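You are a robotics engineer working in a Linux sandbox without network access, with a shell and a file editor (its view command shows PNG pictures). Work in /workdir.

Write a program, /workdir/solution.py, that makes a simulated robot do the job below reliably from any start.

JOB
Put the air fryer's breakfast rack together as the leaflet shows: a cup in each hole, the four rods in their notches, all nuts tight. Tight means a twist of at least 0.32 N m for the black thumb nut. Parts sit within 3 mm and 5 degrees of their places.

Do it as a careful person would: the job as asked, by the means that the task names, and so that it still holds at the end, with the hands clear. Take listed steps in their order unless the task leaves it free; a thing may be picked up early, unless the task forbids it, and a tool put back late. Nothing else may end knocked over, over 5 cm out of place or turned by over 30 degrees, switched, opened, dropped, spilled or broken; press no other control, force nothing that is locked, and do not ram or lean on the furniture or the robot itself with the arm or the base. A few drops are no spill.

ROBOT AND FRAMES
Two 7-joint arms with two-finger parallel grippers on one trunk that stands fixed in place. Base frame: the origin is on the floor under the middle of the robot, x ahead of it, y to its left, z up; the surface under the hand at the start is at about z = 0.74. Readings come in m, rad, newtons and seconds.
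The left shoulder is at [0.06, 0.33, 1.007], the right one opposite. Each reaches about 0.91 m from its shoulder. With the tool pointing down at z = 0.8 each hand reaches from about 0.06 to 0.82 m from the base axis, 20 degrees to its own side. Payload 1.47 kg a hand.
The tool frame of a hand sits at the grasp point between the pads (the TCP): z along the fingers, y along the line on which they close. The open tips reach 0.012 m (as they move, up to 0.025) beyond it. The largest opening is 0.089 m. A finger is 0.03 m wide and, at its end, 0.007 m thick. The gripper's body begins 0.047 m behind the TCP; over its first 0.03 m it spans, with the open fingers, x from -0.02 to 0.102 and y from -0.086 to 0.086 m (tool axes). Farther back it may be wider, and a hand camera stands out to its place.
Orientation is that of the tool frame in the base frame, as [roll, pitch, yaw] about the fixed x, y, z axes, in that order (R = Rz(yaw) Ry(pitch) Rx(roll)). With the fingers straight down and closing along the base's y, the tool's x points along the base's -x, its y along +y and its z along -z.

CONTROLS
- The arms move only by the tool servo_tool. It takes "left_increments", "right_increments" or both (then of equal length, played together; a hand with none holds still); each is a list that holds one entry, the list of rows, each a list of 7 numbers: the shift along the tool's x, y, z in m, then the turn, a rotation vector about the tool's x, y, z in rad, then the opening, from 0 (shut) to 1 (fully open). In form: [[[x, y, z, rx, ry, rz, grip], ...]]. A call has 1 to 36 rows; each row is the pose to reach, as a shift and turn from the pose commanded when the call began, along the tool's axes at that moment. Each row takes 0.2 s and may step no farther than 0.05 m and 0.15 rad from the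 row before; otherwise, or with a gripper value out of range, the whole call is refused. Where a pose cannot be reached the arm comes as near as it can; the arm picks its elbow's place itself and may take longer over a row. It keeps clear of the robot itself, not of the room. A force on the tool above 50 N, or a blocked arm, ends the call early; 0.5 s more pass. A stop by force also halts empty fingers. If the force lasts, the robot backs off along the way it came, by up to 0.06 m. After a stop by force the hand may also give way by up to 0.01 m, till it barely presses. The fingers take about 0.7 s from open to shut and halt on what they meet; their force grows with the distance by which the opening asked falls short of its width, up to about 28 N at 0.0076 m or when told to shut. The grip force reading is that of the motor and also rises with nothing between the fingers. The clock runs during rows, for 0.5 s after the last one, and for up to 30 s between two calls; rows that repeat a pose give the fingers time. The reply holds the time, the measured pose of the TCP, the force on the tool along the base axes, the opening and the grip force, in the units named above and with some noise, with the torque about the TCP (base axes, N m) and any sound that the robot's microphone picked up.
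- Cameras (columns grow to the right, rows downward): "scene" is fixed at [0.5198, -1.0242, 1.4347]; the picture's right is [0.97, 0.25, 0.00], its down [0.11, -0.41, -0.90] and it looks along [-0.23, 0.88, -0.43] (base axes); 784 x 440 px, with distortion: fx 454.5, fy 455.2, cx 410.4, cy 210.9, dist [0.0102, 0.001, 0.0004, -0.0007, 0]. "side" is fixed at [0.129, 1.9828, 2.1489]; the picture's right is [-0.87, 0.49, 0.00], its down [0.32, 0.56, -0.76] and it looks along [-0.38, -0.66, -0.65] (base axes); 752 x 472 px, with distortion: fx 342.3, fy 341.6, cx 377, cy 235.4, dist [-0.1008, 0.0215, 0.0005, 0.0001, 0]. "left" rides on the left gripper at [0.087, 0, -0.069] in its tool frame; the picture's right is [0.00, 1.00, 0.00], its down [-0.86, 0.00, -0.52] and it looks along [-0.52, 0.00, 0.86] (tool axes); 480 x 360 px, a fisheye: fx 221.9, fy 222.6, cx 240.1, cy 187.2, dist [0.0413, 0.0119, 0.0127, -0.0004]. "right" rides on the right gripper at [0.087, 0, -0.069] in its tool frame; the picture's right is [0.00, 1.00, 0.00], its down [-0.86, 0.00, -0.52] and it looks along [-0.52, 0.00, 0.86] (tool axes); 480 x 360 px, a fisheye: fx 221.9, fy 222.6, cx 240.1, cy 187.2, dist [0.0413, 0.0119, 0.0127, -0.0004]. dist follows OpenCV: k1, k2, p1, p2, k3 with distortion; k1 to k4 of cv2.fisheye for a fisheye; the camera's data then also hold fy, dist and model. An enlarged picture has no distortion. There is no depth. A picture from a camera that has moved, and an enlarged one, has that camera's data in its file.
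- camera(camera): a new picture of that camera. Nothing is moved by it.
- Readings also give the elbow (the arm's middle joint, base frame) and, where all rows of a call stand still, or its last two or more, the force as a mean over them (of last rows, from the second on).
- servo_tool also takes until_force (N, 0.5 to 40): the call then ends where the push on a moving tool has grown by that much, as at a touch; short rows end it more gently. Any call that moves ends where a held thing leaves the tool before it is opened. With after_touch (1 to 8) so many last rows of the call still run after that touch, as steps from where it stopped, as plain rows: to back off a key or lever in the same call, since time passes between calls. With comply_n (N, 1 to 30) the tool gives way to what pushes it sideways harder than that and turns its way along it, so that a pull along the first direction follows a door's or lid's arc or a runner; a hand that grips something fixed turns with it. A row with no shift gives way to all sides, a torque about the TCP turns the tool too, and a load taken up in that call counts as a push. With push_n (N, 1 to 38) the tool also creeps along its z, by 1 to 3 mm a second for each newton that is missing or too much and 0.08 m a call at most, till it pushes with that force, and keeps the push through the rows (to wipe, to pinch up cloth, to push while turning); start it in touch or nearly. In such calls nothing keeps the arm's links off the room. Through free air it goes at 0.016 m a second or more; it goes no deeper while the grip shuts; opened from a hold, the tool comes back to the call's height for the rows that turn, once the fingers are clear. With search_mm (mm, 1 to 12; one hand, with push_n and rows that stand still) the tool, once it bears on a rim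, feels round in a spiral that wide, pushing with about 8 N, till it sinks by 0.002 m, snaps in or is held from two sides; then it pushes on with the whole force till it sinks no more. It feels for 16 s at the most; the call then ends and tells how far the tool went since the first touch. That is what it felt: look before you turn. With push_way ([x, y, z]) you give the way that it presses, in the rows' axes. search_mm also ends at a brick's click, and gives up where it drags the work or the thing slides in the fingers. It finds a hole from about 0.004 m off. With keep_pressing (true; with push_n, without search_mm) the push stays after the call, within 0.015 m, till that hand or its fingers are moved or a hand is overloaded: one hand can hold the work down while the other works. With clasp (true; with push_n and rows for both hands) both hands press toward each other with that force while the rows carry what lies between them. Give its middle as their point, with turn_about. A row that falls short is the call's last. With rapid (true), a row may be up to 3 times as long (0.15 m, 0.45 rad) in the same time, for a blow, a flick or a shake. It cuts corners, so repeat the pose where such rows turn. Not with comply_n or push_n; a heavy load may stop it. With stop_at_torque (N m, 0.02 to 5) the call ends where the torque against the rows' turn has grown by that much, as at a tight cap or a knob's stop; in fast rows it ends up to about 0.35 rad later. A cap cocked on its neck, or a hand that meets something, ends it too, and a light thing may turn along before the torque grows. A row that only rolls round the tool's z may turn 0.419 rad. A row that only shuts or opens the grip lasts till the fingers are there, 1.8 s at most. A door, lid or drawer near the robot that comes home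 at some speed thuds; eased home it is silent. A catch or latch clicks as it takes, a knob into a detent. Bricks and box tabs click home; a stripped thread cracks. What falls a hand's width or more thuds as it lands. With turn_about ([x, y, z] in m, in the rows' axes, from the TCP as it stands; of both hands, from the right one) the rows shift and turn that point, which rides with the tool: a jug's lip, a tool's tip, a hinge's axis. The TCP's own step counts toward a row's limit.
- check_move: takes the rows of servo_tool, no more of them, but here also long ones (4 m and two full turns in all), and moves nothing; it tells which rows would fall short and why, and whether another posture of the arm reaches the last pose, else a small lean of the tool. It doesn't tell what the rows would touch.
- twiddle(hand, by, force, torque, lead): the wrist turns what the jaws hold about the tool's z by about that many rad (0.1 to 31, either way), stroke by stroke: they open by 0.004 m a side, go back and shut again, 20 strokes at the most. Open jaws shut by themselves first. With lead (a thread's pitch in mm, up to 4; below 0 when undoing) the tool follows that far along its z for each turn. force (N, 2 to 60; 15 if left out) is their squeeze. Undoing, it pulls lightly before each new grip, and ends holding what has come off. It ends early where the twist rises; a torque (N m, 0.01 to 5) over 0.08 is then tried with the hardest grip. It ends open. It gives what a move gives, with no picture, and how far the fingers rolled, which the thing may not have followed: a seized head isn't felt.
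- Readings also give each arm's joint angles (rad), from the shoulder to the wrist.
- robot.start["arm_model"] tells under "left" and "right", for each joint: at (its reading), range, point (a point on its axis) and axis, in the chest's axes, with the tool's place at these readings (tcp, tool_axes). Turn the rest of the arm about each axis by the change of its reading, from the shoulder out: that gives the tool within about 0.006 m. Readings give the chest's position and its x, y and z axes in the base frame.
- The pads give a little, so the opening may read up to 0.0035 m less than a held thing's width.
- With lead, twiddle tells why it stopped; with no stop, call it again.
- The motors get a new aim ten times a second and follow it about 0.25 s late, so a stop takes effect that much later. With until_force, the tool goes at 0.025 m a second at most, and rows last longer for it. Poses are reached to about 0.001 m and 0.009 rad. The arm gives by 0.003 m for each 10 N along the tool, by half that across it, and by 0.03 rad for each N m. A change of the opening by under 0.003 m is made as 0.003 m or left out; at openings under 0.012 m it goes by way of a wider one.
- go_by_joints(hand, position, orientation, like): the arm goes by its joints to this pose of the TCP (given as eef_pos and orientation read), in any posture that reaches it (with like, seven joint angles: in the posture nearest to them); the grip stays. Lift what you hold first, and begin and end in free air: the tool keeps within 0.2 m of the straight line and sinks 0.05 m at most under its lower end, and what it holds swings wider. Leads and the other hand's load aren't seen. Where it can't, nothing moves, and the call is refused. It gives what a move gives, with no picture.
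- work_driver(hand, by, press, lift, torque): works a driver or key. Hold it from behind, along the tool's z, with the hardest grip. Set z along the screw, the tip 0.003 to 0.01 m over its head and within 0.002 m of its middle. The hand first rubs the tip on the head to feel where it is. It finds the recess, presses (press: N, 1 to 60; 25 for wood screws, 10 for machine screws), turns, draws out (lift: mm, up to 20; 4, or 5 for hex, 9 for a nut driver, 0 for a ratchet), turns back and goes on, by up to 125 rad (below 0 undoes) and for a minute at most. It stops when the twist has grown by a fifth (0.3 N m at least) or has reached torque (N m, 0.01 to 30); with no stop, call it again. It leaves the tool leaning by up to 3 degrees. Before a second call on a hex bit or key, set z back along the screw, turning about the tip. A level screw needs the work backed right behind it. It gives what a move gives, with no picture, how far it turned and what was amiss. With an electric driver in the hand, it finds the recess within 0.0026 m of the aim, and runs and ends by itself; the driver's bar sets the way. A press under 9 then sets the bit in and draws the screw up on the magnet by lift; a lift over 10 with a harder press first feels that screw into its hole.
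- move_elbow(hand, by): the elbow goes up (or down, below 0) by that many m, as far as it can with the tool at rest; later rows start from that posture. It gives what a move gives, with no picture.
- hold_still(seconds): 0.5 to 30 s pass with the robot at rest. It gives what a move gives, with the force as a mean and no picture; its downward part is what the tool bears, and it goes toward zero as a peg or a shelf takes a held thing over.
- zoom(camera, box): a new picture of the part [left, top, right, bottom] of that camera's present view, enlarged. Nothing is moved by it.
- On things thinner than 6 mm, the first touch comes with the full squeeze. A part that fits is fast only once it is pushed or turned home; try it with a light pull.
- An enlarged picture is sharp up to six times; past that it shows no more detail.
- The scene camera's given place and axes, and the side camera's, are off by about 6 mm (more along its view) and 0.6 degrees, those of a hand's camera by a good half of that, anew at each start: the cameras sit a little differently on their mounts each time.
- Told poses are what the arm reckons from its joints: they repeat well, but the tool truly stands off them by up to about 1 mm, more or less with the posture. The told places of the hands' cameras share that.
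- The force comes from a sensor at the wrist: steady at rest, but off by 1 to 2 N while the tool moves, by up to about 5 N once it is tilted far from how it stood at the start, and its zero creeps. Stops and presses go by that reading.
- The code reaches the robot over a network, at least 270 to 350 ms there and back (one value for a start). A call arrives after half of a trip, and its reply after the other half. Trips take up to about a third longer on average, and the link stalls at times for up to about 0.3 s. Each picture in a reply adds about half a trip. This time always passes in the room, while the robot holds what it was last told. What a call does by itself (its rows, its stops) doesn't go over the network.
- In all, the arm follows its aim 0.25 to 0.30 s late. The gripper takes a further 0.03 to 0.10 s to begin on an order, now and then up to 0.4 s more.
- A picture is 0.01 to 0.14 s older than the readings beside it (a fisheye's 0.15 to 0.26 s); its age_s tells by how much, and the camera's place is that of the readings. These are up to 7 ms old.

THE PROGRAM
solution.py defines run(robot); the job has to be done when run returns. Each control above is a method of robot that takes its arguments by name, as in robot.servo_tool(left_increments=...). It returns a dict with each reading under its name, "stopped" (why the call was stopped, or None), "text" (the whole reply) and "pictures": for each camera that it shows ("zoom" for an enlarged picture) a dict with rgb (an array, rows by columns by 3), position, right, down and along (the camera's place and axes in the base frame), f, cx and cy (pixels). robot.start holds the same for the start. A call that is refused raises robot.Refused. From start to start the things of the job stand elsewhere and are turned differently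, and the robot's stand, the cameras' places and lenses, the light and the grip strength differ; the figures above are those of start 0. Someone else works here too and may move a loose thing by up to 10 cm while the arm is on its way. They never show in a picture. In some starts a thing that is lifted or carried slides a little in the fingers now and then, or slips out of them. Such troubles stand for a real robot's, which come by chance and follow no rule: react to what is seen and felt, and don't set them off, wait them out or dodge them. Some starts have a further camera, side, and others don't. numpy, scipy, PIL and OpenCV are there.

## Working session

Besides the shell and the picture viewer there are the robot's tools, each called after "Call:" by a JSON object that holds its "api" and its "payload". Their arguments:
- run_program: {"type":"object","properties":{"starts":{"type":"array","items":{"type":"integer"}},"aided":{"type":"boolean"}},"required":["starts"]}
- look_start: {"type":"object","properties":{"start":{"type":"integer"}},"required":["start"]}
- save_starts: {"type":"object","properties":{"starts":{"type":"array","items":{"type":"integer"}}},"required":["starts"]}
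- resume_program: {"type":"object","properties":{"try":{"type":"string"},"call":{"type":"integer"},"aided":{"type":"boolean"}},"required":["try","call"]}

Start 0 reads:
clock: 0.0
left_eef_pos: [0.4077, 0.2192, 1.0583]
left_orientation: [-3.14, 0.002, -3.141]
left_ft_force: [0.0, 0.0, 0.0]
left_ft_torque: [0.0, 0.0, 0.0]
left_finger_gap: 0.0888
left_gripper_force: 0.1
left_joint angles: [1.166, -0.527, -0.667, 2.15, -0.319, 1.426, -2.525]
left_elbow: [0.0461, 0.446, 1.281]
right_eef_pos: [0.3578, -0.1586, 1.1009]
right_orientation: [-3.141, 0.0, -3.141]
right_ft_force: [0.0, 0.0, 0.0]
right_ft_torque: [0.0, 0.0, 0.0]
right_finger_gap: 0.0888
right_gripper_force: 0.0
right_joint angles: [1.124, -0.51, -0.442, 2.079, -0.209, 1.531, -2.4]
right_elbow: [0.0361, -0.431, 1.2861]
chest position: [0.0002, -0.0, 1.007]
chest axes: [[1.0, 0.0, 0.0], [0.0, 1.0, 0.0], [0.0, 0.0, 1.0]]
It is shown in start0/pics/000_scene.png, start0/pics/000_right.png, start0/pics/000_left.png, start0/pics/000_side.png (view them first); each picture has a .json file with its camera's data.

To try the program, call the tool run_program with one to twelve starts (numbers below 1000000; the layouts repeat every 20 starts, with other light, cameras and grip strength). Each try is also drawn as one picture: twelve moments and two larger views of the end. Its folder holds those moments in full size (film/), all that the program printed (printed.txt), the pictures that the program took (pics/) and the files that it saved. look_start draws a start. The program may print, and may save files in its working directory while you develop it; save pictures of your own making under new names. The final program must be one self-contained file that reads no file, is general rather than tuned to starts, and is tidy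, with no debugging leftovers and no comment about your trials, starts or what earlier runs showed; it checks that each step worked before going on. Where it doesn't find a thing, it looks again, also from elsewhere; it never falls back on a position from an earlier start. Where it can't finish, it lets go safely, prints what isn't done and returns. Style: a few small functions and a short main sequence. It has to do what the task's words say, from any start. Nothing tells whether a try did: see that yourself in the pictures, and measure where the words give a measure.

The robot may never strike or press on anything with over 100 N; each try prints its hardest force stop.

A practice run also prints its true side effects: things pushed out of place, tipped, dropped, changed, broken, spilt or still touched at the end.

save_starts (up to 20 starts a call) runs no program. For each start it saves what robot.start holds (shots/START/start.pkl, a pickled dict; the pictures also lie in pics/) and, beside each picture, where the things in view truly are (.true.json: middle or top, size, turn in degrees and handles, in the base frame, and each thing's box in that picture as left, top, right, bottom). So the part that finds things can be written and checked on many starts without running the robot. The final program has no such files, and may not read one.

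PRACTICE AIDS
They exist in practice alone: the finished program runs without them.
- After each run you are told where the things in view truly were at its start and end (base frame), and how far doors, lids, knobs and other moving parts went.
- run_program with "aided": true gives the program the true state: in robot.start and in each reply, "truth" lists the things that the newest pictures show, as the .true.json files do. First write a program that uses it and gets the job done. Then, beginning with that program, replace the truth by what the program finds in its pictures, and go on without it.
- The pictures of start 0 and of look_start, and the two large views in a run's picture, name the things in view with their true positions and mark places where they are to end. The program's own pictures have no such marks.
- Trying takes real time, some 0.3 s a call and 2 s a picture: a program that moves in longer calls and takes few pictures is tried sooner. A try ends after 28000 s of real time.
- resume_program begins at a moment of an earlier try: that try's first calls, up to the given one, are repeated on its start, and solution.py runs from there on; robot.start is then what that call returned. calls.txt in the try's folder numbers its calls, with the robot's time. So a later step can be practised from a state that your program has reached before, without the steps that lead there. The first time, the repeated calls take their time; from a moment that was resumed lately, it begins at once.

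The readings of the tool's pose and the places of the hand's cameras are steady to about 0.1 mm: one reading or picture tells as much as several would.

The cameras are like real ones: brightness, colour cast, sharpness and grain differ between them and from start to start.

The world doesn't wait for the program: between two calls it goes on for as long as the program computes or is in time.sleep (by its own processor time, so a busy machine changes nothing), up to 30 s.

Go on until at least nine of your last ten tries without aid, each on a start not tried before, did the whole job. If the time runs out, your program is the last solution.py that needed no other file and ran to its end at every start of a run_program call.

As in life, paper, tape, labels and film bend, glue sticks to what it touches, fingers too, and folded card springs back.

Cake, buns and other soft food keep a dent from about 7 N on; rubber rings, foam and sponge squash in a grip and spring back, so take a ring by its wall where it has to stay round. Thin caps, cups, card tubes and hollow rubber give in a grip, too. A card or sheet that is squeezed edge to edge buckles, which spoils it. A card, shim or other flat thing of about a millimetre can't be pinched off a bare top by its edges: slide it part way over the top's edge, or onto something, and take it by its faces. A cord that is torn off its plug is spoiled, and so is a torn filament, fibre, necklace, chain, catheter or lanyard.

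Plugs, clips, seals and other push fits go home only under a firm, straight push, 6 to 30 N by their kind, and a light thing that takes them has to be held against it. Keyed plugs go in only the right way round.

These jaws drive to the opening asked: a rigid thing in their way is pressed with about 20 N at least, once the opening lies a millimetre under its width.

```bash
cd /workdir; ls -laR . | head -50; cat start0/pics/*.json; nproc; free -g; python3 -c "import sys,numpy,scipy,cv2,PIL;print(sys.version,numpy.__version__,scipy.__version__,cv2.__version__,PIL.__version__)"
```

```text
.:
total 16
drwxr-xr-x  4 agent agent 4096 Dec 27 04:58 .
drwxr-xr-x 22 root  root  4096 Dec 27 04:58 ..
drwxr-xr-x  2 agent agent 4096 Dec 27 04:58 pics
drwxr-xr-x  3 agent agent 4096 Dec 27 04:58 start0

./pics:
total 8
drwxr-xr-x 2 agent agent 4096 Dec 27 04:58 .
drwxr-xr-x 4 agent agent 4096 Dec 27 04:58 ..

./start0:
total 12
drwxr-xr-x 3 agent agent 4096 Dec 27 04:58 .
drwxr-xr-x 4 agent agent 4096 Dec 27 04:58 ..
drwxr-xr-x 2 agent agent 4096 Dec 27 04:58 pics

./start0/pics:
total 1528
drwxr-xr-x 2 agent agent   4096 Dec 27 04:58 .
drwxr-xr-x 3 agent agent   4096 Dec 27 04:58 ..
-rw-r--r-- 1 agent agent    271 Jan  1  1970 000_left.json
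-rw-r--r-- 1 agent agent 263142 Jan  1  1970 000_left.png
-rw-r--r-- 1 agent agent    269 Jan  1  1970 000_right.json
-rw-r--r-- 1 agent agent 217068 Jan  1  1970 000_right.png
-rw-r--r-- 1 agent agent    274 Jan  1  1970 000_scene.json
-rw-r--r-- 1 agent agent 488847 Jan  1  1970 000_scene.png
-rw-r--r-- 1 agent agent    273 Jan  1  1970 000_side.json
-rw-r--r-- 1 agent agent 561698 Jan  1  1970 000_side.png
{"position": [0.3215, 0.2197, 1.1284], "right": [0.0011, 1.0, 0.0003], "down": [0.8548, -0.0011, 0.519], "along": [0.5191, -0.0003, -0.8548], "f": 221.9, "cx": 240.1, "cy": 187.2, "fy": 222.6, "dist": [0.0413, 0.0119, 0.0127, -0.0004], "model": "fisheye", "age_s": 0.207}{"position": [0.2711, -0.1589, 1.1704], "right": [0.0006, 1.0, 0.0009], "down": [0.856, -0.001, 0.5169], "along": [0.5169, 0.0005, -0.856], "f": 221.9, "cx": 240.1, "cy": 187.2, "fy": 222.6, "dist": [0.0413, 0.0119, 0.0127, -0.0004], "model": "fisheye", "age_s": 0.244}{"position": [0.5198, -1.0242, 1.4347], "right": [0.9674, 0.2531, 0.0], "down": [0.1079, -0.4125, -0.9045], "along": [-0.229, 0.8751, -0.4264], "f": 454.5, "cx": 410.4, "cy": 210.9, "fy": 455.2, "dist": [0.0102, 0.001, 0.0004, -0.0007, 0], "model": "radial", "age_s": 0.062}{"position": [0.129, 1.9828, 2.1489], "right": [-0.8699, 0.4932, 0.0], "down": [0.3201, 0.5646, -0.7608], "along": [-0.3752, -0.6618, -0.649], "f": 342.3, "cx": 377.0, "cy": 235.4, "fy": 341.6, "dist": [-0.1008, 0.0215, 0.0005, 0.0001, 0], "model": "radial", "age_s": 0.08}2
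               total        used        free      shared  buff/cache   available
Mem:               3           0           3           0           0           3
Swap:              0           0           0
3.13.15 (main, Aug  5 2026, 12:25:43) [GCC 15.3.0] 2.3.5 1.16.1 4.12.0 12.3.0
```

View /workdir/start0/pics/000_scene.png

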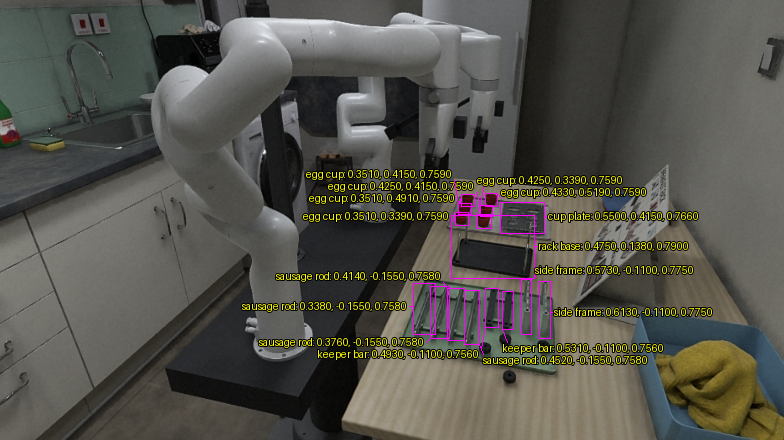

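View /workdir/start0/pics/000_right.png

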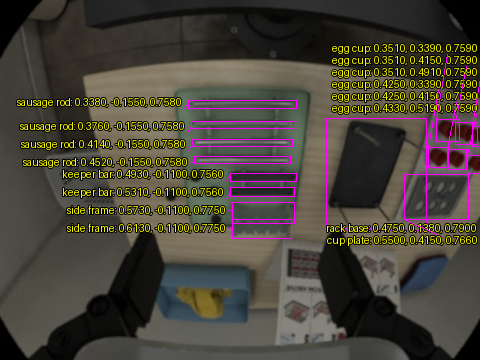

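View /workdir/start0/pics/000_left.png

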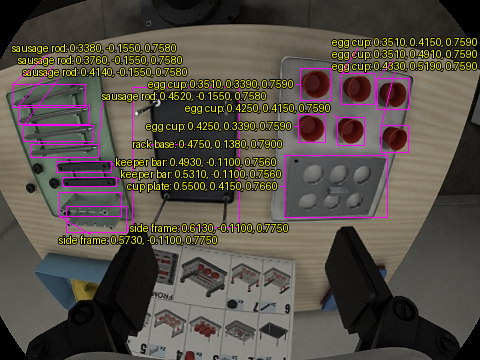

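View /workdir/start0/pics/000_side.png

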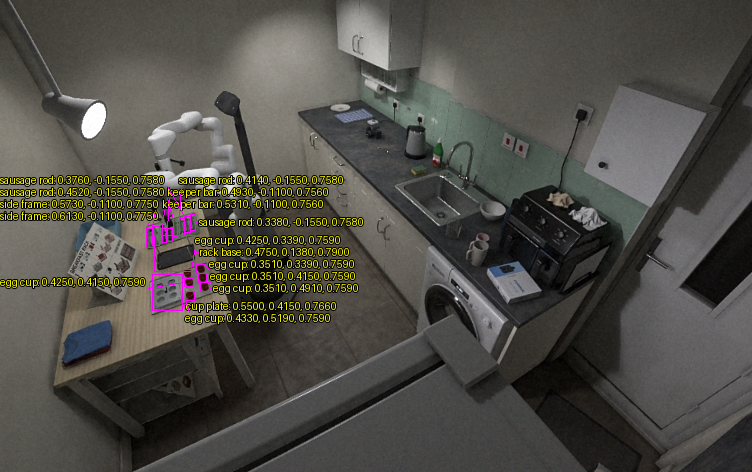

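Call:
{"api": "save_starts", "payload": {"starts": [0,1,2,3,4,5,6,7,8,9,10,11,12,13,14,15,16,17,18,19]}}

```text
shots/0: start.pkl, pics/000_scene.true.json, pics/000_right.true.json, pics/000_left.true.json, pics/000_side.true.json
shots/1: start.pkl, pics/000_scene.true.json, pics/000_right.true.json, pics/000_left.true.json, pics/000_side.true.json
shots/2: start.pkl, pics/000_scene.true.json, pics/000_right.true.json, pics/000_left.true.json, pics/000_side.true.json
shots/3: start.pkl, pics/000_scene.true.json, pics/000_right.true.json, pics/000_left.true.json, pics/000_side.true.json
shots/4: start.pkl, pics/000_scene.true.json, pics/000_right.true.json, pics/000_left.true.json, pics/000_side.true.json
shots/5: start.pkl, pics/000_scene.true.json, pics/000_right.true.json, pics/000_left.true.json, pics/000_side.true.json
shots/6: start.pkl, pics/000_scene.true.json, pics/000_right.true.json, pics/000_left.true.json, pics/000_side.true.json
shots/7: start.pkl, pics/000_scene.true.json, pics/000_right.true.json, pics/000_left.true.json, pics/000_side.true.json
shots/8: start.pkl, pics/000_scene.true.json, pics/000_right.true.json, pics/000_left.true.json, pics/000_side.true.json
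shots/9: start.pkl, pics/000_scene.true.json, pics/000_right.true.json, pics/000_left.true.json, pics/000_side.true.json
shots/10: start.pkl, pics/000_scene.true.json, pics/000_right.true.json, pics/000_left.true.json, pics/000_side.true.json
shots/11: start.pkl, pics/000_scene.true.json, pics/000_right.true.json, pics/000_left.true.json, pics/000_side.true.json
shots/12: start.pkl, pics/000_scene.true.json, pics/000_right.true.json, pics/000_left.true.json, pics/000_side.true.json
shots/13: start.pkl, pics/000_scene.true.json, pics/000_right.true.json, pics/000_left.true.json, pics/000_side.true.json
shots/14: start.pkl, pics/000_scene.true.json, pics/000_right.true.json, pics/000_left.true.json, pics/000_side.true.json
shots/15: start.pkl, pics/000_scene.true.json, pics/000_right.true.json, pics/000_left.true.json, pics/000_side.true.json
shots/16: start.pkl, pics/000_scene.true.json, pics/000_right.true.json, pics/000_left.true.json, pics/000_side.true.json
shots/17: start.pkl, pics/000_scene.true.json, pics/000_right.true.json, pics/000_left.true.json, pics/000_side.true.json
shots/18: start.pkl, pics/000_scene.true.json, pics/000_right.true.json, pics/000_left.true.json, pics/000_side.true.json
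shots/19: start.pkl, pics/000_scene.true.json, pics/000_right.true.json, pics/000_left.true.json, pics/000_side.true.json
```

```bash
cd /workdir; ls shots/0 shots/0/pics; cat shots/0/pics/000_scene.true.json; echo; cat shots/0/pics/000_left.true.json | head -c 1500; python3 -c "
import pickle
d=pickle.load(open('shots/0/start.pkl','rb'))
for k,v in d.items():
    if k=='pictures':
        for c,p in v.items(): print(c,{a:(b if a!='rgb' else b.shape) for a,b in p.items()})
    else: print(k,':',v)
"
```

```text
shots/0:
pics
start.pkl

shots/0/pics:
000_left.json
000_left.png
000_left.true.json
000_right.json
000_right.png
000_right.true.json
000_scene.json
000_scene.png
000_scene.true.json
000_side.json
000_side.png
000_side.true.json
{"time_s": 0.0, "things": [{"name": "rack base", "centre": [0.475, 0.138, 0.79], "size": [0.218, 0.152, 0.1], "yaw": 177.0, "tilt": 0, "foot_top_z": [0.74, 0.84], "box": [451, 215, 534, 278]}, {"name": "cup plate", "centre": [0.55, 0.415, 0.766], "size": [0.204, 0.14, 0.022], "yaw": -90.0, "tilt": 0, "foot_top_z": [0.755, 0.777], "box": [500, 202, 544, 233]}, {"name": "egg cup", "centre": [0.433, 0.519, 0.759], "size": [0.044, 0.042, 0.03], "yaw": -143.0, "tilt": 0, "foot_top_z": [0.744, 0.774], "box": [485, 193, 497, 206]}, {"name": "egg cup", "centre": [0.425, 0.415, 0.759], "size": [0.044, 0.042, 0.03], "yaw": -90.0, "tilt": 0, "foot_top_z": [0.744, 0.774], "box": [480, 205, 492, 216]}, {"name": "egg cup", "centre": [0.425, 0.339, 0.759], "size": [0.044, 0.042, 0.03], "yaw": -90.0, "tilt": 0, "foot_top_z": [0.744, 0.774], "box": [477, 214, 491, 228]}, {"name": "egg cup", "centre": [0.351, 0.491, 0.759], "size": [0.044, 0.042, 0.03], "yaw": -90.0, "tilt": 0, "foot_top_z": [0.744, 0.774], "box": [461, 194, 474, 206]}, {"name": "egg cup",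 "centre": [0.351, 0.415, 0.759], "size": [0.044, 0.042, 0.03], "yaw": -90.0, "tilt": 0, "foot_top_z": [0.744, 0.774], "box": [458, 203, 471, 214]}, {"name": "egg cup", "centre": [0.351, 0.339, 0.759], "size": [0.044, 0.042, 0.03], "yaw": -90.0, "tilt": 0, "foot_top_z": [0.744, 0.774], "box": [455, 212, 468, 225]}, {"name": "side frame", "centre": [0.613, -0.11, 0.775], "size": [0.133, 0.013, 0.062], "yaw": -90.0, "tilt": 0, "foot_top_z": [0.744, 0.806], "box": [539, 281, 550, 338]}, {"name": "keeper bar", "centre": [0.531, -0.11, 0.756], "size": [0.14, 0.016, 0.008], "yaw": -90.0, "tilt": 0, "foot_top_z": [0.752, 0.76], "box": [502, 291, 513, 329]}, {"name": "side frame", "centre": [0.573, -0.11, 0.775], "size": [0.133, 0.013, 0.062], "yaw": -90.0, "tilt": 0, "foot_top_z": [0.744, 0.806], "box": [521, 279, 531, 334]}, {"name": "keeper bar", "centre": [0.493, -0.11, 0.756], "size": [0.14, 0.016, 0.008], "yaw": -90.0, "tilt": 0, "foot_top_z": [0.752, 0.76], "box": [485, 288, 498, 327]}, {"name": "sausage rod", "centre": [0.452, -0.155, 0.758], "size": [0.012, 0.012, 0.198], "yaw": 0.0, "tilt": 90, "foot_top_z": [0.751, 0.765], "box": [464, 290, 479, 344]}, {"name": "sausage rod", "centre": [0.414, -0.155, 0.758], "size": [0.012, 0.012, 0.198], "yaw": 0.0, "tilt": 90, "foot_top_z": [0.751, 0.765], "box": [447, 288, 464, 340]}, {"name": "sausage rod", "centre": [0.376, -0.155, 0.758], "size": [0.012, 0.012, 0.198], "yaw": 0.0, "tilt": 90, "foot_top_z": [0.751, 0.765], "box": [430, 286, 449, 338]}, {"name": "sausage rod", "centre": [0.338, -0.155, 0.758], "size": [0.012, 0.012, 0.198], "yaw": 0.0, "tilt": 90, "foot_top_z": [0.751, 0.765], "box": [413, 283, 435, 334]}]}
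{"time_s": 0.0, "things": [{"name": "rack base", "centre": [0.475, 0.138, 0.79], "size": [0.218, 0.152, 0.1], "yaw": 177.0, "tilt": 0, "foot_top_z": [0.74, 0.84], "box": [132, 87, 239, 227]}, {"name": "cup plate", "centre": [0.55, 0.415, 0.766], "size": [0.204, 0.14, 0.022], "yaw": -90.0, "tilt": 0, "foot_top_z": [0.755, 0.777], "box": [284, 155, 387, 217]}, {"name": "egg cup", "centre": [0.433, 0.519, 0.759], "size": [0.044, 0.042, 0.03], "yaw": -143.0, "tilt": 0, "foot_top_z": [0.744, 0.774], "box": [381, 125, 408, 152]}, {"name": "egg cup", "centre": [0.425, 0.415, 0.759], "size": [0.044, 0.042, 0.03], "yaw": -90.0, "tilt": 0, "foot_top_z": [0.744, 0.774], "box": [337, 117, 364, 145]}, {"name": "egg cup", "centre": [0.425, 0.339, 0.759], "size": [0.044, 0.042, 0.03], "yaw": -90.0, "tilt": 0, "foot_top_z": [0.744, 0.774], "box": [298, 114, 325, 142]}, {"name": "egg cup", "centre": [0.351, 0.491, 0.759], "size": [0.044, 0.042, 0.03], "yaw": -90.0, "tilt": 0, "foot_top_z": [0.744, 0.774], "box": [377, 78, 409, 109]}, {"name": "egg cup", "centre": [0.351, 0.415, 0.759], "size": [0.044, 0.042, 0.03], "yaw": -90.0, "tilt": 0, "foot_top_z": [0.744, 0.774], "box": [341, 73, 374, 104]}, {"name": "egg cup", "centre": [0.351, 0.339, 0.759], "size": [0.044, 0.042, 0.03], "yaw": -90.0, "tilt": 0, "foot_top_z": [0.744, 0.774], "box": [300, 68, 331, 100]}, {"name": "side frame", "centre": [0.613, -0.11, 0.775], "size": [0.133, 0.013, 0.062], "yaw": -90.0, "tilt": 0, "foot_top_z": [0.744,stopped : None
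text : clock: 0.0
left_eef_pos: [0.4077, 0.2192, 1.0583]
left_orientation: [-3.14, 0.002, -3.141]
left_ft_force: [0.0, 0.0, 0.0]
left_ft_torque: [0.0, 0.0, 0.0]
left_finger_gap: 0.0888
left_gripper_force: 0.1
left_joint angles: [1.166, -0.527, -0.667, 2.15, -0.319, 1.426, -2.525]
left_elbow: [0.0461, 0.446, 1.281]
right_eef_pos: [0.3578, -0.1586, 1.1009]
right_orientation: [-3.141, 0.0, -3.141]
right_ft_force: [0.0, 0.0, 0.0]
right_ft_torque: [0.0, 0.0, 0.0]
right_finger_gap: 0.0888
right_gripper_force: 0.0
right_joint angles: [1.124, -0.51, -0.442, 2.079, -0.209, 1.531, -2.4]
right_elbow: [0.0361, -0.431, 1.2861]
chest position: [0.0002, -0.0, 1.007]
chest axes: [[1.0, 0.0, 0.0], [0.0, 1.0, 0.0], [0.0, 0.0, 1.0]]
clock : 0.0
left_eef_pos : [0.4077, 0.2192, 1.0583]
left_orientation : [-3.14, 0.002, -3.141]
left_ft_force : [0.0, 0.0, 0.0]
left_ft_torque : [0.0, 0.0, 0.0]
left_finger_gap : 0.0888
left_gripper_force : 0.1
left_joint angles : [1.166, -0.527, -0.667, 2.15, -0.319, 1.426, -2.525]
left_elbow : [0.0461, 0.446, 1.281]
right_eef_pos : [0.3578, -0.1586, 1.1009]
right_orientation : [-3.141, 0.0, -3.141]
right_ft_force : [0.0, 0.0, 0.0]
right_ft_torque : [0.0, 0.0, 0.0]
right_finger_gap : 0.0888
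right_gripper_force : 0.0
right_joint angles : [1.124, -0.51, -0.442, 2.079, -0.209, 1.531, -2.4]
right_elbow : [0.0361, -0.431, 1.2861]
chest position : [0.0002, -0.0, 1.007]
chest axes : [[1.0, 0.0, 0.0], [0.0, 1.0, 0.0], [0.0, 0.0, 1.0]]
scene {'position': array([ 0.5198, -1.0242,  1.4347]), 'right': array([0.9674, 0.2531, 0.    ]), 'down': array([ 0.1079, -0.4125, -0.9045]), 'along': array([-0.229 ,  0.8751, -0.4264]), 'f': 454.5, 'cx': 410.4, 'cy': 210.9, 'fy': 455.2, 'dist': array([ 0.0102,  0.001 ,  0.0004, -0.0007,  0.    ]), 'model': 'radial', 'age_s': 0.062, 'rgb': (440, 784, 3)}
right {'position': array([ 0.2711, -0.1589,  1.1704]), 'right': array([6.e-04, 1.e+00, 9.e-04]), 'down': array([ 0.856 , -0.001 ,  0.5169]), 'along': array([ 5.169e-01,  5.000e-04, -8.560e-01]), 'f': 221.9, 'cx': 240.1, 'cy': 187.2, 'fy': 222.6, 'dist': array([ 0.0413,  0.0119,  0.0127, -0.0004]), 'model': 'fisheye', 'age_s': 0.244, 'rgb': (360, 480, 3)}
left {'position': array([0.3215, 0.2197, 1.1284]), 'right': array([1.1e-03, 1.0e+00, 3.0e-04]), 'down': array([ 0.8548, -0.0011,  0.519 ]), 'along': array([ 5.191e-01, -3.000e-04, -8.548e-01]), 'f': 221.9, 'cx': 240.1, 'cy': 187.2, 'fy': 222.6, 'dist': array([ 0.0413,  0.0119,  0.0127, -0.0004]), 'model': 'fisheye', 'age_s': 0.207, 'rgb': (360, 480, 3)}
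side {'position': array([0.129 , 1.9828, 2.1489]), 'right': array([-0.8699,  0.4932,  0.    ]), 'down': array([ 0.3201,  0.5646, -0.7608]), 'along': array([-0.3752, -0.6618, -0.649 ]), 'f': 342.3, 'cx': 377.0, 'cy': 235.4, 'fy': 341.6, 'dist': array([-1.008e-01,  2.150e-02,  5.000e-04,  1.000e-04,  0.000e+00]), 'model': 'radial', 'age_s': 0.08, 'rgb': (472, 752, 3)}
arm_model : {'left': {'at': [1.1664, -0.52709, -0.66706, 2.14972, -0.31992, 1.42611, -2.52549], 'range': [[-3.05433, 3.05433], [-2.02458, 2.05949], [-3.05433, 3.05433], [-0.05236, 3.15905], [-3.05433, 3.05433], [-1.65806, 3.10669], [-3.05433, 3.05433]], 'point': [[0.06, 0.33, 0.0], [0.06, 0.33, 0.0], [0.002, 0.4655, 0.2532], [0.0459, 0.4455, 0.274], [0.3452, 0.2635, 0.2981], [0.3452, 0.2635, 0.2981], [0.4075, 0.2195, 0.2013]], 'axis': [[0.0, 0.0, -1.0], [0.9194, 0.3934, 0.0], [0.1979, -0.4625, -0.8642], [0.5119, 0.8007, -0.3113], [-0.808, 0.5718, 0.1421], [0.5777, 0.8162, 0.0001], [-0.0018, 0.0012, 1.0]], 'slides': [False, False, False, False, False, False, False], 'tcp': [0.4077, 0.2193, 0.0515], 'tool_axes': [[-1.0, -0.0002, -0.0018], [-0.0002, 1.0, -0.0012], [0.0018, -0.0012, -1.0]]}, 'right': {'at': [1.12486, -0.50929, -0.44104, 2.07956, -0.21031, 1.53118, -2.39983], 'range': [[-3.05433, 3.05433], [-2.02458, 2.05949], [-3.05433, 3.05433], [-0.05236, 3.15905], [-3.05433, 3.05433], [-1.65806, 3.10669], [-3.05433, 3.05433]], 'point': [[0.06, -0.33, 0.0], [0.06, -0.33, 0.0], [-0.0016, -0.4589, 0.2558], [0.0365, -0.4312, 0.279], [0.3018, -0.2096, 0.341], [0.3018, -0.2096, 0.341], [0.3578, -0.1583, 0.2439]], 'axis': [[0.0, 0.0, 1.0], [-0.9022, 0.4313, 0.0], [-0.2103, -0.4399, 0.8731], [-0.6551, 0.7263, 0.2082], [0.7362, 0.6755, -0.0401], [-0.6761, 0.7368, -0.0004], [-0.0001, -0.0006, -1.0]], 'slides': [False, False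, False, False, False, False, False], 'tcp': [0.3578, -0.1584, 0.0941], 'tool_axes': [[-1.0, -0.0007, 0.0001], [-0.0007, 1.0, -0.0006], [-0.0001, -0.0006, -1.0]]}}
```

```bash
cd /workdir; cat > /tmp/sum.py <<'E'
import json,glob,pickle
for s in range(20):
    th={}
    for f in glob.glob(f'shots/{s}/pics/*.true.json'):
        for t in json.load(open(f))['things']:
            th[(t['name'],tuple(t['centre']))]=t
    d=pickle.load(open(f'shots/{s}/start.pkl','rb'))
    print('==',s,d['left_eef_pos'],d['right_eef_pos'],d['chest position'],list(d['pictures']))
    for k in sorted(th):
        t=th[k]; print('   ',t['name'],t['centre'],t['size'],t['yaw'],t['tilt'],t['foot_top_z'],{a:b for a,b in t.items() if a not in('name','centre','size','yaw','tilt','foot_top_z','box')})
E
python3 /tmp/sum.py | head -150
python3 - <<'E'
from PIL import Image
import pickle
for cam,w,h,n in (('scene',784,440,2),('left',480,360,4),('right',480,360,4)):
  for part in range(2):
    ims=[pickle.load(open(f'/workdir/shots/{s}/start.pkl','rb'))['pictures'][cam]['rgb'] for s in range(part*10,part*10+10)]
    if cam=='scene': n=3
    W=Image.new('RGB',(w*n,h*((10+n-1)//n)))
    for i,im in enumerate(ims): W.paste(Image.fromarray(im),((i%n)*w,(i//n)*h))
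    W.save(f'/tmp/m_{cam}{part}.png')
E
```

```text
== 0 [0.4077, 0.2192, 1.0583] [0.3578, -0.1586, 1.1009] [0.0002, -0.0, 1.007] ['scene', 'right', 'left', 'side']
    cup plate [0.55, 0.415, 0.766] [0.204, 0.14, 0.022] -90.0 0 [0.755, 0.777] {}
    egg cup [0.351, 0.339, 0.759] [0.044, 0.042, 0.03] -90.0 0 [0.744, 0.774] {}
    egg cup [0.351, 0.415, 0.759] [0.044, 0.042, 0.03] -90.0 0 [0.744, 0.774] {}
    egg cup [0.351, 0.491, 0.759] [0.044, 0.042, 0.03] -90.0 0 [0.744, 0.774] {}
    egg cup [0.425, 0.339, 0.759] [0.044, 0.042, 0.03] -90.0 0 [0.744, 0.774] {}
    egg cup [0.425, 0.415, 0.759] [0.044, 0.042, 0.03] -90.0 0 [0.744, 0.774] {}
    egg cup [0.433, 0.519, 0.759] [0.044, 0.042, 0.03] -143.0 0 [0.744, 0.774] {}
    keeper bar [0.493, -0.11, 0.756] [0.14, 0.016, 0.008] -90.0 0 [0.752, 0.76] {}
    keeper bar [0.531, -0.11, 0.756] [0.14, 0.016, 0.008] -90.0 0 [0.752, 0.76] {}
    rack base [0.475, 0.138, 0.79] [0.218, 0.152, 0.1] 177.0 0 [0.74, 0.84] {}
    sausage rod [0.338, -0.155, 0.758] [0.012, 0.012, 0.198] 0.0 90 [0.751, 0.765] {}
    sausage rod [0.376, -0.155, 0.758] [0.012, 0.012, 0.198] 0.0 90 [0.751, 0.765] {}
    sausage rod [0.414, -0.155, 0.758] [0.012, 0.012, 0.198] 0.0 90 [0.751, 0.765] {}
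    sausage rod [0.452, -0.155, 0.758] [0.012, 0.012, 0.198] 0.0 90 [0.751, 0.765] {}
    side frame [0.573, -0.11, 0.775] [0.133, 0.013, 0.062] -90.0 0 [0.744, 0.806] {}
    side frame [0.613, -0.11, 0.775] [0.133, 0.013, 0.062] -90.0 0 [0.744, 0.806] {}
== 1 [0.3714, 0.1269, 1.1077] [0.4245, -0.184, 1.0783] [-0.0, -0.0002, 1.0069] ['scene', 'right', 'left', 'side']
    cup plate [0.615, 0.369, 0.766] [0.204, 0.14, 0.022] -90.0 0 [0.755, 0.777] {}
    egg cup [0.416, 0.293, 0.759] [0.044, 0.042, 0.03] -90.0 0 [0.744, 0.774] {}
    egg cup [0.416, 0.369, 0.759] [0.044, 0.042, 0.03] -90.0 0 [0.744, 0.774] {}
    egg cup [0.416, 0.445, 0.759] [0.044, 0.042, 0.03] -90.0 0 [0.744, 0.774] {}
    egg cup [0.49, 0.293, 0.759] [0.044, 0.042, 0.03] -90.0 0 [0.744, 0.774] {}
    egg cup [0.49, 0.369, 0.759] [0.044, 0.042, 0.03] -90.0 0 [0.744, 0.774] {}
    egg cup [0.49, 0.445, 0.759] [0.044, 0.042, 0.03] -90.0 0 [0.744, 0.774] {}
    keeper bar [0.543, -0.16, 0.756] [0.14, 0.016, 0.008] -90.0 0 [0.752, 0.76] {}
    keeper bar [0.581, -0.16, 0.756] [0.14, 0.016, 0.008] -90.0 0 [0.752, 0.76] {}
    rack base [0.551, 0.073, 0.79] [0.218, 0.152, 0.1] 106.0 0 [0.74, 0.84] {}
    sausage rod [0.389, -0.205, 0.758] [0.012, 0.012, 0.198] 0.0 90 [0.751, 0.765] {}
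    sausage rod [0.427, -0.205, 0.758] [0.012, 0.012, 0.198] 0.0 90 [0.751, 0.765] {}
    sausage rod [0.465, -0.205, 0.758] [0.012, 0.012, 0.198] 0.0 90 [0.751, 0.765] {}
    sausage rod [0.503, -0.205, 0.758] [0.012, 0.012, 0.198] 0.0 90 [0.751, 0.765] {}
    side frame [0.623, -0.16, 0.775] [0.133, 0.013, 0.062] -90.0 0 [0.744, 0.806] {}
    side frame [0.663, -0.16, 0.775] [0.133, 0.013, 0.062] -90.0 0 [0.744, 0.806] {}
== 2 [0.4456, 0.1238, 1.0397] [0.4059, -0.2222, 1.0304] [0.0, 0.0, 1.0071] ['scene', 'right', 'left', 'side']
    cup plate [0.501, 0.36, 0.766] [0.204, 0.14, 0.022] -90.0 0 [0.755, 0.777] {}
    egg cup [0.302, 0.284, 0.759] [0.044, 0.042, 0.03] -90.0 0 [0.744, 0.774] {}
    egg cup [0.302, 0.36, 0.759] [0.044, 0.042, 0.03] -90.0 0 [0.744, 0.774] {}
    egg cup [0.302, 0.436, 0.759] [0.044, 0.042, 0.03] -90.0 0 [0.744, 0.774] {}
    egg cup [0.376, 0.284, 0.759] [0.044, 0.042, 0.03] -90.0 0 [0.744, 0.774] {}
    egg cup [0.376, 0.36, 0.759] [0.044, 0.042, 0.03] -90.0 0 [0.744, 0.774] {}
    egg cup [0.376, 0.436, 0.759] [0.044, 0.042, 0.03] -90.0 0 [0.744, 0.774] {}
    keeper bar [0.443, -0.16, 0.756] [0.14, 0.016, 0.008] -90.0 0 [0.752, 0.76] {}
    keeper bar [0.481, -0.16, 0.756] [0.14, 0.016, 0.008] -90.0 0 [0.752, 0.76] {}
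    rack base [0.394, 0.074, 0.79] [0.218, 0.152, 0.1] 74.0 0 [0.74, 0.84] {}
    sausage rod [0.289, -0.205, 0.758] [0.012, 0.012, 0.198] 0.0 90 [0.751, 0.765] {}
    sausage rod [0.327, -0.205, 0.758] [0.012, 0.012, 0.198] 0.0 90 [0.751, 0.765] {}
    sausage rod [0.365, -0.205, 0.758] [0.012, 0.012, 0.198] 0.0 90 [0.751, 0.765] {}
    sausage rod [0.403, -0.205, 0.758] [0.012, 0.012, 0.198] 0.0 90 [0.751, 0.765] {}
    side frame [0.523, -0.16, 0.775] [0.133, 0.013, 0.062] -90.0 0 [0.744, 0.806] {}
    side frame [0.563, -0.16, 0.775] [0.133, 0.013, 0.062] -90.0 0 [0.744, 0.806] {}
== 3 [0.3794, 0.2634, 1.0613] [0.3867, -0.0638, 1.1081] [-0.0002, 0.0001, 1.0069] ['scene', 'right', 'left', 'side']
    cup plate [0.5, 0.465, 0.766] [0.204, 0.14, 0.022] -90.0 0 [0.755, 0.777] {}
    egg cup [0.301, 0.389, 0.759] [0.044, 0.042, 0.03] -90.0 0 [0.744, 0.774] {}
    egg cup [0.301, 0.465, 0.759] [0.044, 0.042, 0.03] -90.0 0 [0.744, 0.774] {}
    egg cup [0.301, 0.541, 0.759] [0.044, 0.042, 0.03] -90.0 0 [0.744, 0.774] {}
    egg cup [0.37, 0.549, 0.759] [0.044, 0.042, 0.03] 61.0 0 [0.744, 0.774] {}
    egg cup [0.375, 0.389, 0.759] [0.044, 0.042, 0.03] -90.0 0 [0.744, 0.774] {}
    egg cup [0.375, 0.465, 0.759] [0.044, 0.042, 0.03] -90.0 0 [0.744, 0.774] {}
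    keeper bar [0.443, -0.06, 0.756] [0.14, 0.016, 0.008] -90.0 0 [0.752, 0.76] {}
    keeper bar [0.481, -0.06, 0.756] [0.14, 0.016, 0.008] -90.0 0 [0.752, 0.76] {}
    rack base [0.41, 0.17, 0.79] [0.218, 0.152, 0.1] -177.0 0 [0.74, 0.84] {}
    sausage rod [0.288, -0.105, 0.758] [0.012, 0.012, 0.198] 0.0 90 [0.751, 0.765] {}
    sausage rod [0.326, -0.105, 0.758] [0.012, 0.012, 0.198] 0.0 90 [0.751, 0.765] {}
    sausage rod [0.364, -0.105, 0.758] [0.012, 0.012, 0.198] 0.0 90 [0.751, 0.765] {}
    sausage rod [0.402, -0.105, 0.758] [0.012, 0.012, 0.198] 0.0 90 [0.751, 0.765] {}
    side frame [0.523, -0.06, 0.775] [0.133, 0.013, 0.062] -90.0 0 [0.744, 0.806] {}
    side frame [0.563, -0.06, 0.775] [0.133, 0.013, 0.062] -90.0 0 [0.744, 0.806] {}
== 4 [0.3797, 0.0947, 1.1015] [0.3556, -0.1626, 1.1155] [0.0001, 0.0001, 1.0069] ['scene', 'right', 'left', 'side']
    cup plate [0.5, 0.365, 0.766] [0.204, 0.14, 0.022] -90.0 0 [0.755, 0.777] {}
    egg cup [0.301, 0.289, 0.759] [0.044, 0.042, 0.03] -90.0 0 [0.744, 0.774] {}
    egg cup [0.301, 0.365, 0.759] [0.044, 0.042, 0.03] -90.0 0 [0.744, 0.774] {}
    egg cup [0.301, 0.441, 0.759] [0.044, 0.042, 0.03] -90.0 0 [0.744, 0.774] {}
    egg cup [0.375, 0.289, 0.759] [0.044, 0.042, 0.03] -90.0 0 [0.744, 0.774] {}
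    egg cup [0.375, 0.365, 0.759] [0.044, 0.042, 0.03] -90.0 0 [0.744, 0.774] {}
    egg cup [0.375, 0.441, 0.759] [0.044, 0.042, 0.03] -90.0 0 [0.744, 0.774] {}
    keeper bar [0.443, -0.16, 0.756] [0.14, 0.016, 0.008] -90.0 0 [0.752, 0.76] {}
    keeper bar [0.481, -0.16, 0.756] [0.14, 0.016, 0.008] -90.0 0 [0.752, 0.76] {}
    rack base [0.443, 0.088, 0.79] [0.218, 0.152, 0.1] -154.0 0 [0.74, 0.84] {}
    sausage rod [0.288, -0.205, 0.758] [0.012, 0.012, 0.198] 0.0 90 [0.751, 0.765] {}
    sausage rod [0.326, -0.205, 0.758] [0.012, 0.012, 0.198] 0.0 90 [0.751, 0.765] {}
    sausage rod [0.364, -0.205, 0.758] [0.012, 0.012, 0.198] 0.0 90 [0.751, 0.765] {}
    sausage rod [0.402, -0.205, 0.758] [0.012, 0.012, 0.198] 0.0 90 [0.751, 0.765] {}
    side frame [0.523, -0.16, 0.775] [0.133, 0.013, 0.062] -90.0 0 [0.744, 0.806] {}
    side frame [0.563, -0.16, 0.775] [0.133, 0.013, 0.062] -90.0 0 [0.744, 0.806] {}
== 5 [0.4306, 0.1691, 1.0682] [0.4293, -0.1725, 1.0173] [0.0001, 0.0001, 1.007] ['scene', 'right', 'left', 'side']
    cup plate [0.5, 0.415, 0.766] [0.204, 0.14, 0.022] -90.0 0 [0.755, 0.777] {}
    egg cup [0.301, 0.339, 0.759] [0.044, 0.042, 0.03] -90.0 0 [0.744, 0.774] {}
    egg cup [0.301, 0.415, 0.759] [0.044, 0.042, 0.03] -90.0 0 [0.744, 0.774] {}
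    egg cup [0.301, 0.491, 0.759] [0.044, 0.042, 0.03] -90.0 0 [0.744, 0.774] {}
    egg cup [0.375, 0.339, 0.759] [0.044, 0.042, 0.03] -90.0 0 [0.744, 0.774] {}
    egg cup [0.375, 0.415, 0.759] [0.044, 0.042, 0.03] -90.0 0 [0.744, 0.774] {}
    egg cup [0.388, 0.502, 0.759] [0.044, 0.042, 0.03] -91.0 0 [0.744, 0.774] {}
    keeper bar [0.443, -0.11, 0.756] [0.14, 0.016, 0.008] -90.0 0 [0.752, 0.76] {}
    keeper bar [0.481, -0.11, 0.756] [0.14, 0.016, 0.008] -90.0 0 [0.752, 0.76] {}
    rack base [0.396, 0.132, 0.79] [0.218, 0.152, 0.1] -55.0 0 [0.74, 0.84] {}
    sausage rod [0.289, -0.155, 0.758] [0.012, 0.012, 0.198] 0.0 90 [0.751, 0.765] {}
    sausage rod [0.327, -0.155, 0.758] [0.012, 0.012, 0.198] 0.0 90 [0.751, 0.765] {}
    sausage rod [0.365, -0.155, 0.758] [0.012, 0.012, 0.198] 0.0 90 [0.751, 0.765] {}
    sausage rod [0.403, -0.155, 0.758] [0.012, 0.012, 0.198] 0.0 90 [0.751, 0.765] {}
    side frame [0.523, -0.11, 0.775] [0.133, 0.013, 0.062] -90.0 0 [0.744, 0.806] {}
    side frame [0.563, -0.11, 0.775] [0.133, 0.013, 0.062] -90.0 0 [0.744, 0.806] {}
== 6 [0.4423, 0.2319, 1.0342] [0.4393, -0.1466, 1.0458] [-0.0002, 0.0, 1.0071] ['scene', 'right', 'left', 'side']
    cup plate [0.55, 0.465, 0.766] [0.204, 0.14, 0.022] -90.0 0 [0.755, 0.777] {}
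    egg cup [0.351, 0.389, 0.759] [0.044, 0.042, 0.03] -90.0 0 [0.744, 0.774] {}
    egg cup [0.351, 0.465, 0.759] [0.044, 0.042, 0.03] -90.0 0 [0.744, 0.774] {}
    egg cup [0.351, 0.541, 0.759] [0.044, 0.042, 0.03] -90.0 0 [0.744, 0.774] {}
    egg cup [0.425, 0.389, 0.759] [0.044, 0.042, 0.03] -90.0 0 [0.744, 0.774] {}
    egg cup [0.425, 0.465, 0.759] [0.044, 0.042, 0.03] -90.0 0 [0.744, 0.774] {}
    egg cup [0.425, 0.541, 0.759] [0.044, 0.042, 0.03] -90.0 0 [0.744, 0.774] {}
    keeper bar [0.493, -0.06, 0.756] [0.14, 0.016, 0.008] -90.0 0 [0.752, 0.76] {}
    keeper bar [0.531, -0.06, 0.756] [0.14, 0.016, 0.008] -90.0 0 [0.752, 0.76] {}
    rack base [0.546, 0.166, 0.79] [0.218, 0.152, 0.1] -101.0 0 [0.74, 0.84] {}
    sausage rod [0.338, -0.105, 0.758] [0.012, 0.012, 0.198] 0.0 90 [0.751, 0.765] {}
    sausage rod [0.376, -0.105, 0.758] [0.012, 0.012, 0.198] 0.0 90 [0.751, 0.765] {}
    sausage rod [0.414, -0.105, 0.758] [0.012, 0.012, 0.198] 0.0 90 [0.751, 0.765] {}
    sausage rod [0.452, -0.105, 0.758] [0.012, 0.012, 0.198] 0.0 90 [0.751, 0.765] {}
    side frame [0.573, -0.06, 0.775] [0.133, 0.013, 0.062] -90.0 0 [0.744, 0.806] {}
    side frame [0.613, -0.06, 0.775] [0.133, 0.013, 0.062] -90.0 0 [0.744, 0.806] {}
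== 7 [0.3779, 0.1058, 1.1269] [0.4035, -0.2265, 1.0413] [0.0001, 0.0001, 1.007] ['scene', 'right', 'left', 'side']
    cup plate [0.547, 0.31, 0.766] [0.204, 0.14, 0.022] -93.0 0 [0.755, 0.777] {}
    egg cup [0.344, 0.244, 0.759] [0.044, 0.042, 0.03] -93.0 0 [0.744, 0.774] {}
    egg cup [0.348, 0.32, 0.759] [0.044, 0.042, 0.03] -93.0 0 [0.744, 0.774] {}
    egg cup [0.352, 0.396, 0.759] [0.044, 0.042, 0.03] -93.0 0 [0.744, 0.774] {}
    egg cup [0.418, 0.241, 0.759] [0.044, 0.042, 0.03] -93.0 0 [0.744, 0.774] {}
    egg cup [0.422, 0.316, 0.759] [0.044, 0.042, 0.03] -93.0 0 [0.744, 0.774] {}
    egg cup [0.426, 0.392, 0.759] [0.044, 0.042, 0.03] -93.0 0 [0.744, 0.774] {}
    keeper bar [0.493, -0.21, 0.756] [0.14, 0.016, 0.008] -90.0 0 [0.752, 0.76] {}
    keeper bar [0.531, -0.21, 0.756] [0.14, 0.016, 0.008] -90.0 0 [0.752, 0.76] {}
    rack base [0.507, 0.011, 0.79] [0.218, 0.152, 0.1] 18.0 0 [0.74, 0.84] {}
    sausage rod [0.339, -0.255, 0.758] [0.012, 0.012, 0.198] 0.0 90 [0.751, 0.765] {}
    sausage rod [0.377, -0.255, 0.758] [0.012, 0.012, 0.198] 0.0 90 [0.751, 0.765] {}
    sausage rod [0.415, -0.255, 0.758] [0.012, 0.012, 0.198] 0.0 90 [0.751, 0.765] {}
    sausage rod [0.453, -0.255, 0.758] [0.012, 0.012, 0.198] 0.0 90 [0.751, 0.765] {}
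    side frame [0.573, -0.21, 0.775] [0.133, 0.013, 0.062] -90.0 0 [0.744, 0.806] {}
    side frame [0.613, -0.21, 0.775] [0.133, 0.013, 0.062] -90.0 0 [0.744, 0.806] {}
== 8 [0.3685, 0.1337, 1.0859] [0.4268, -0.1793, 1.0292] [-0.0001, 0.0, 1.007] ['scene', 'right', 'left', 'side']
    cup plate [0.563, 0.365, 0.766] [0.204, 0.14, 0.022] -93.0 0 [0.755, 0.777] {}
    egg cup [0.36, 0.3, 0.759] [0.044, 0.042, 0.03] -93.0 0 [0.744, 0.774] {}
    egg cup [0.364, 0.376, 0.759] [0.044, 0.042, 0.03] -93.0 0 [0.744, 0.774] {}
    egg cup [0.368, 0.452, 0.759] [0.044, 0.042, 0.03] -93.0 0 [0.744, 0.774] {}
    egg cup [0.434, 0.296, 0.759] [0.044, 0.042, 0.03] -93.0 0 [0.744, 0.774] {}
    egg cup [0.436, 0.438, 0.759] [0.044, 0.042, 0.03] 38.0 0 [0.744, 0.774] {}
    egg cup [0.438, 0.372, 0.759] [0.044, 0.042, 0.03] -93.0 0 [0.744, 0.774] {}
    keeper bar [0.493, -0.16, 0.756] [0.14, 0.016, 0.008] -90.0 0 [0.752, 0.76] {}
    keeper bar [0.531, -0.16, 0.756] [0.14, 0.016, 0.008] -90.0 0 [0.752, 0.76] {}
    rack base [0.445, 0.074, 0.79] [0.218, 0.152, 0.1] -78.0 0 [0.74, 0.84] {}
    sausage rod [0.339, -0.205, 0.758] [0.012, 0.012, 0.198] 0.0 90 [0.751, 0.765] {}
    sausage rod [0.377, -0.205, 0.758] [0.012, 0.012, 0.198] 0.0 90 [0.751, 0.765] {}
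    sausage rod [0.415, -0.205, 0.758] [0.012, 0.012, 0.198] 0.0 90 [0.751, 0.765] {}Traceback (most recent call last):
  File "/tmp/sum.py", line 8, in <module>
    print('==',s,d['left_eef_pos'],d['right_eef_pos'],d['chest position'],list(d['pictures']))
    ~~~~~^^^^^^^^^^^^^^^^^^^^^^^^^^^^^^^^^^^^^^^^^^^^^^^^^^^^^^^^^^^^^^^^^^^^^^^^^^^^^^^^^^^^^
BrokenPipeError: [Errno 32] Broken pipe
```

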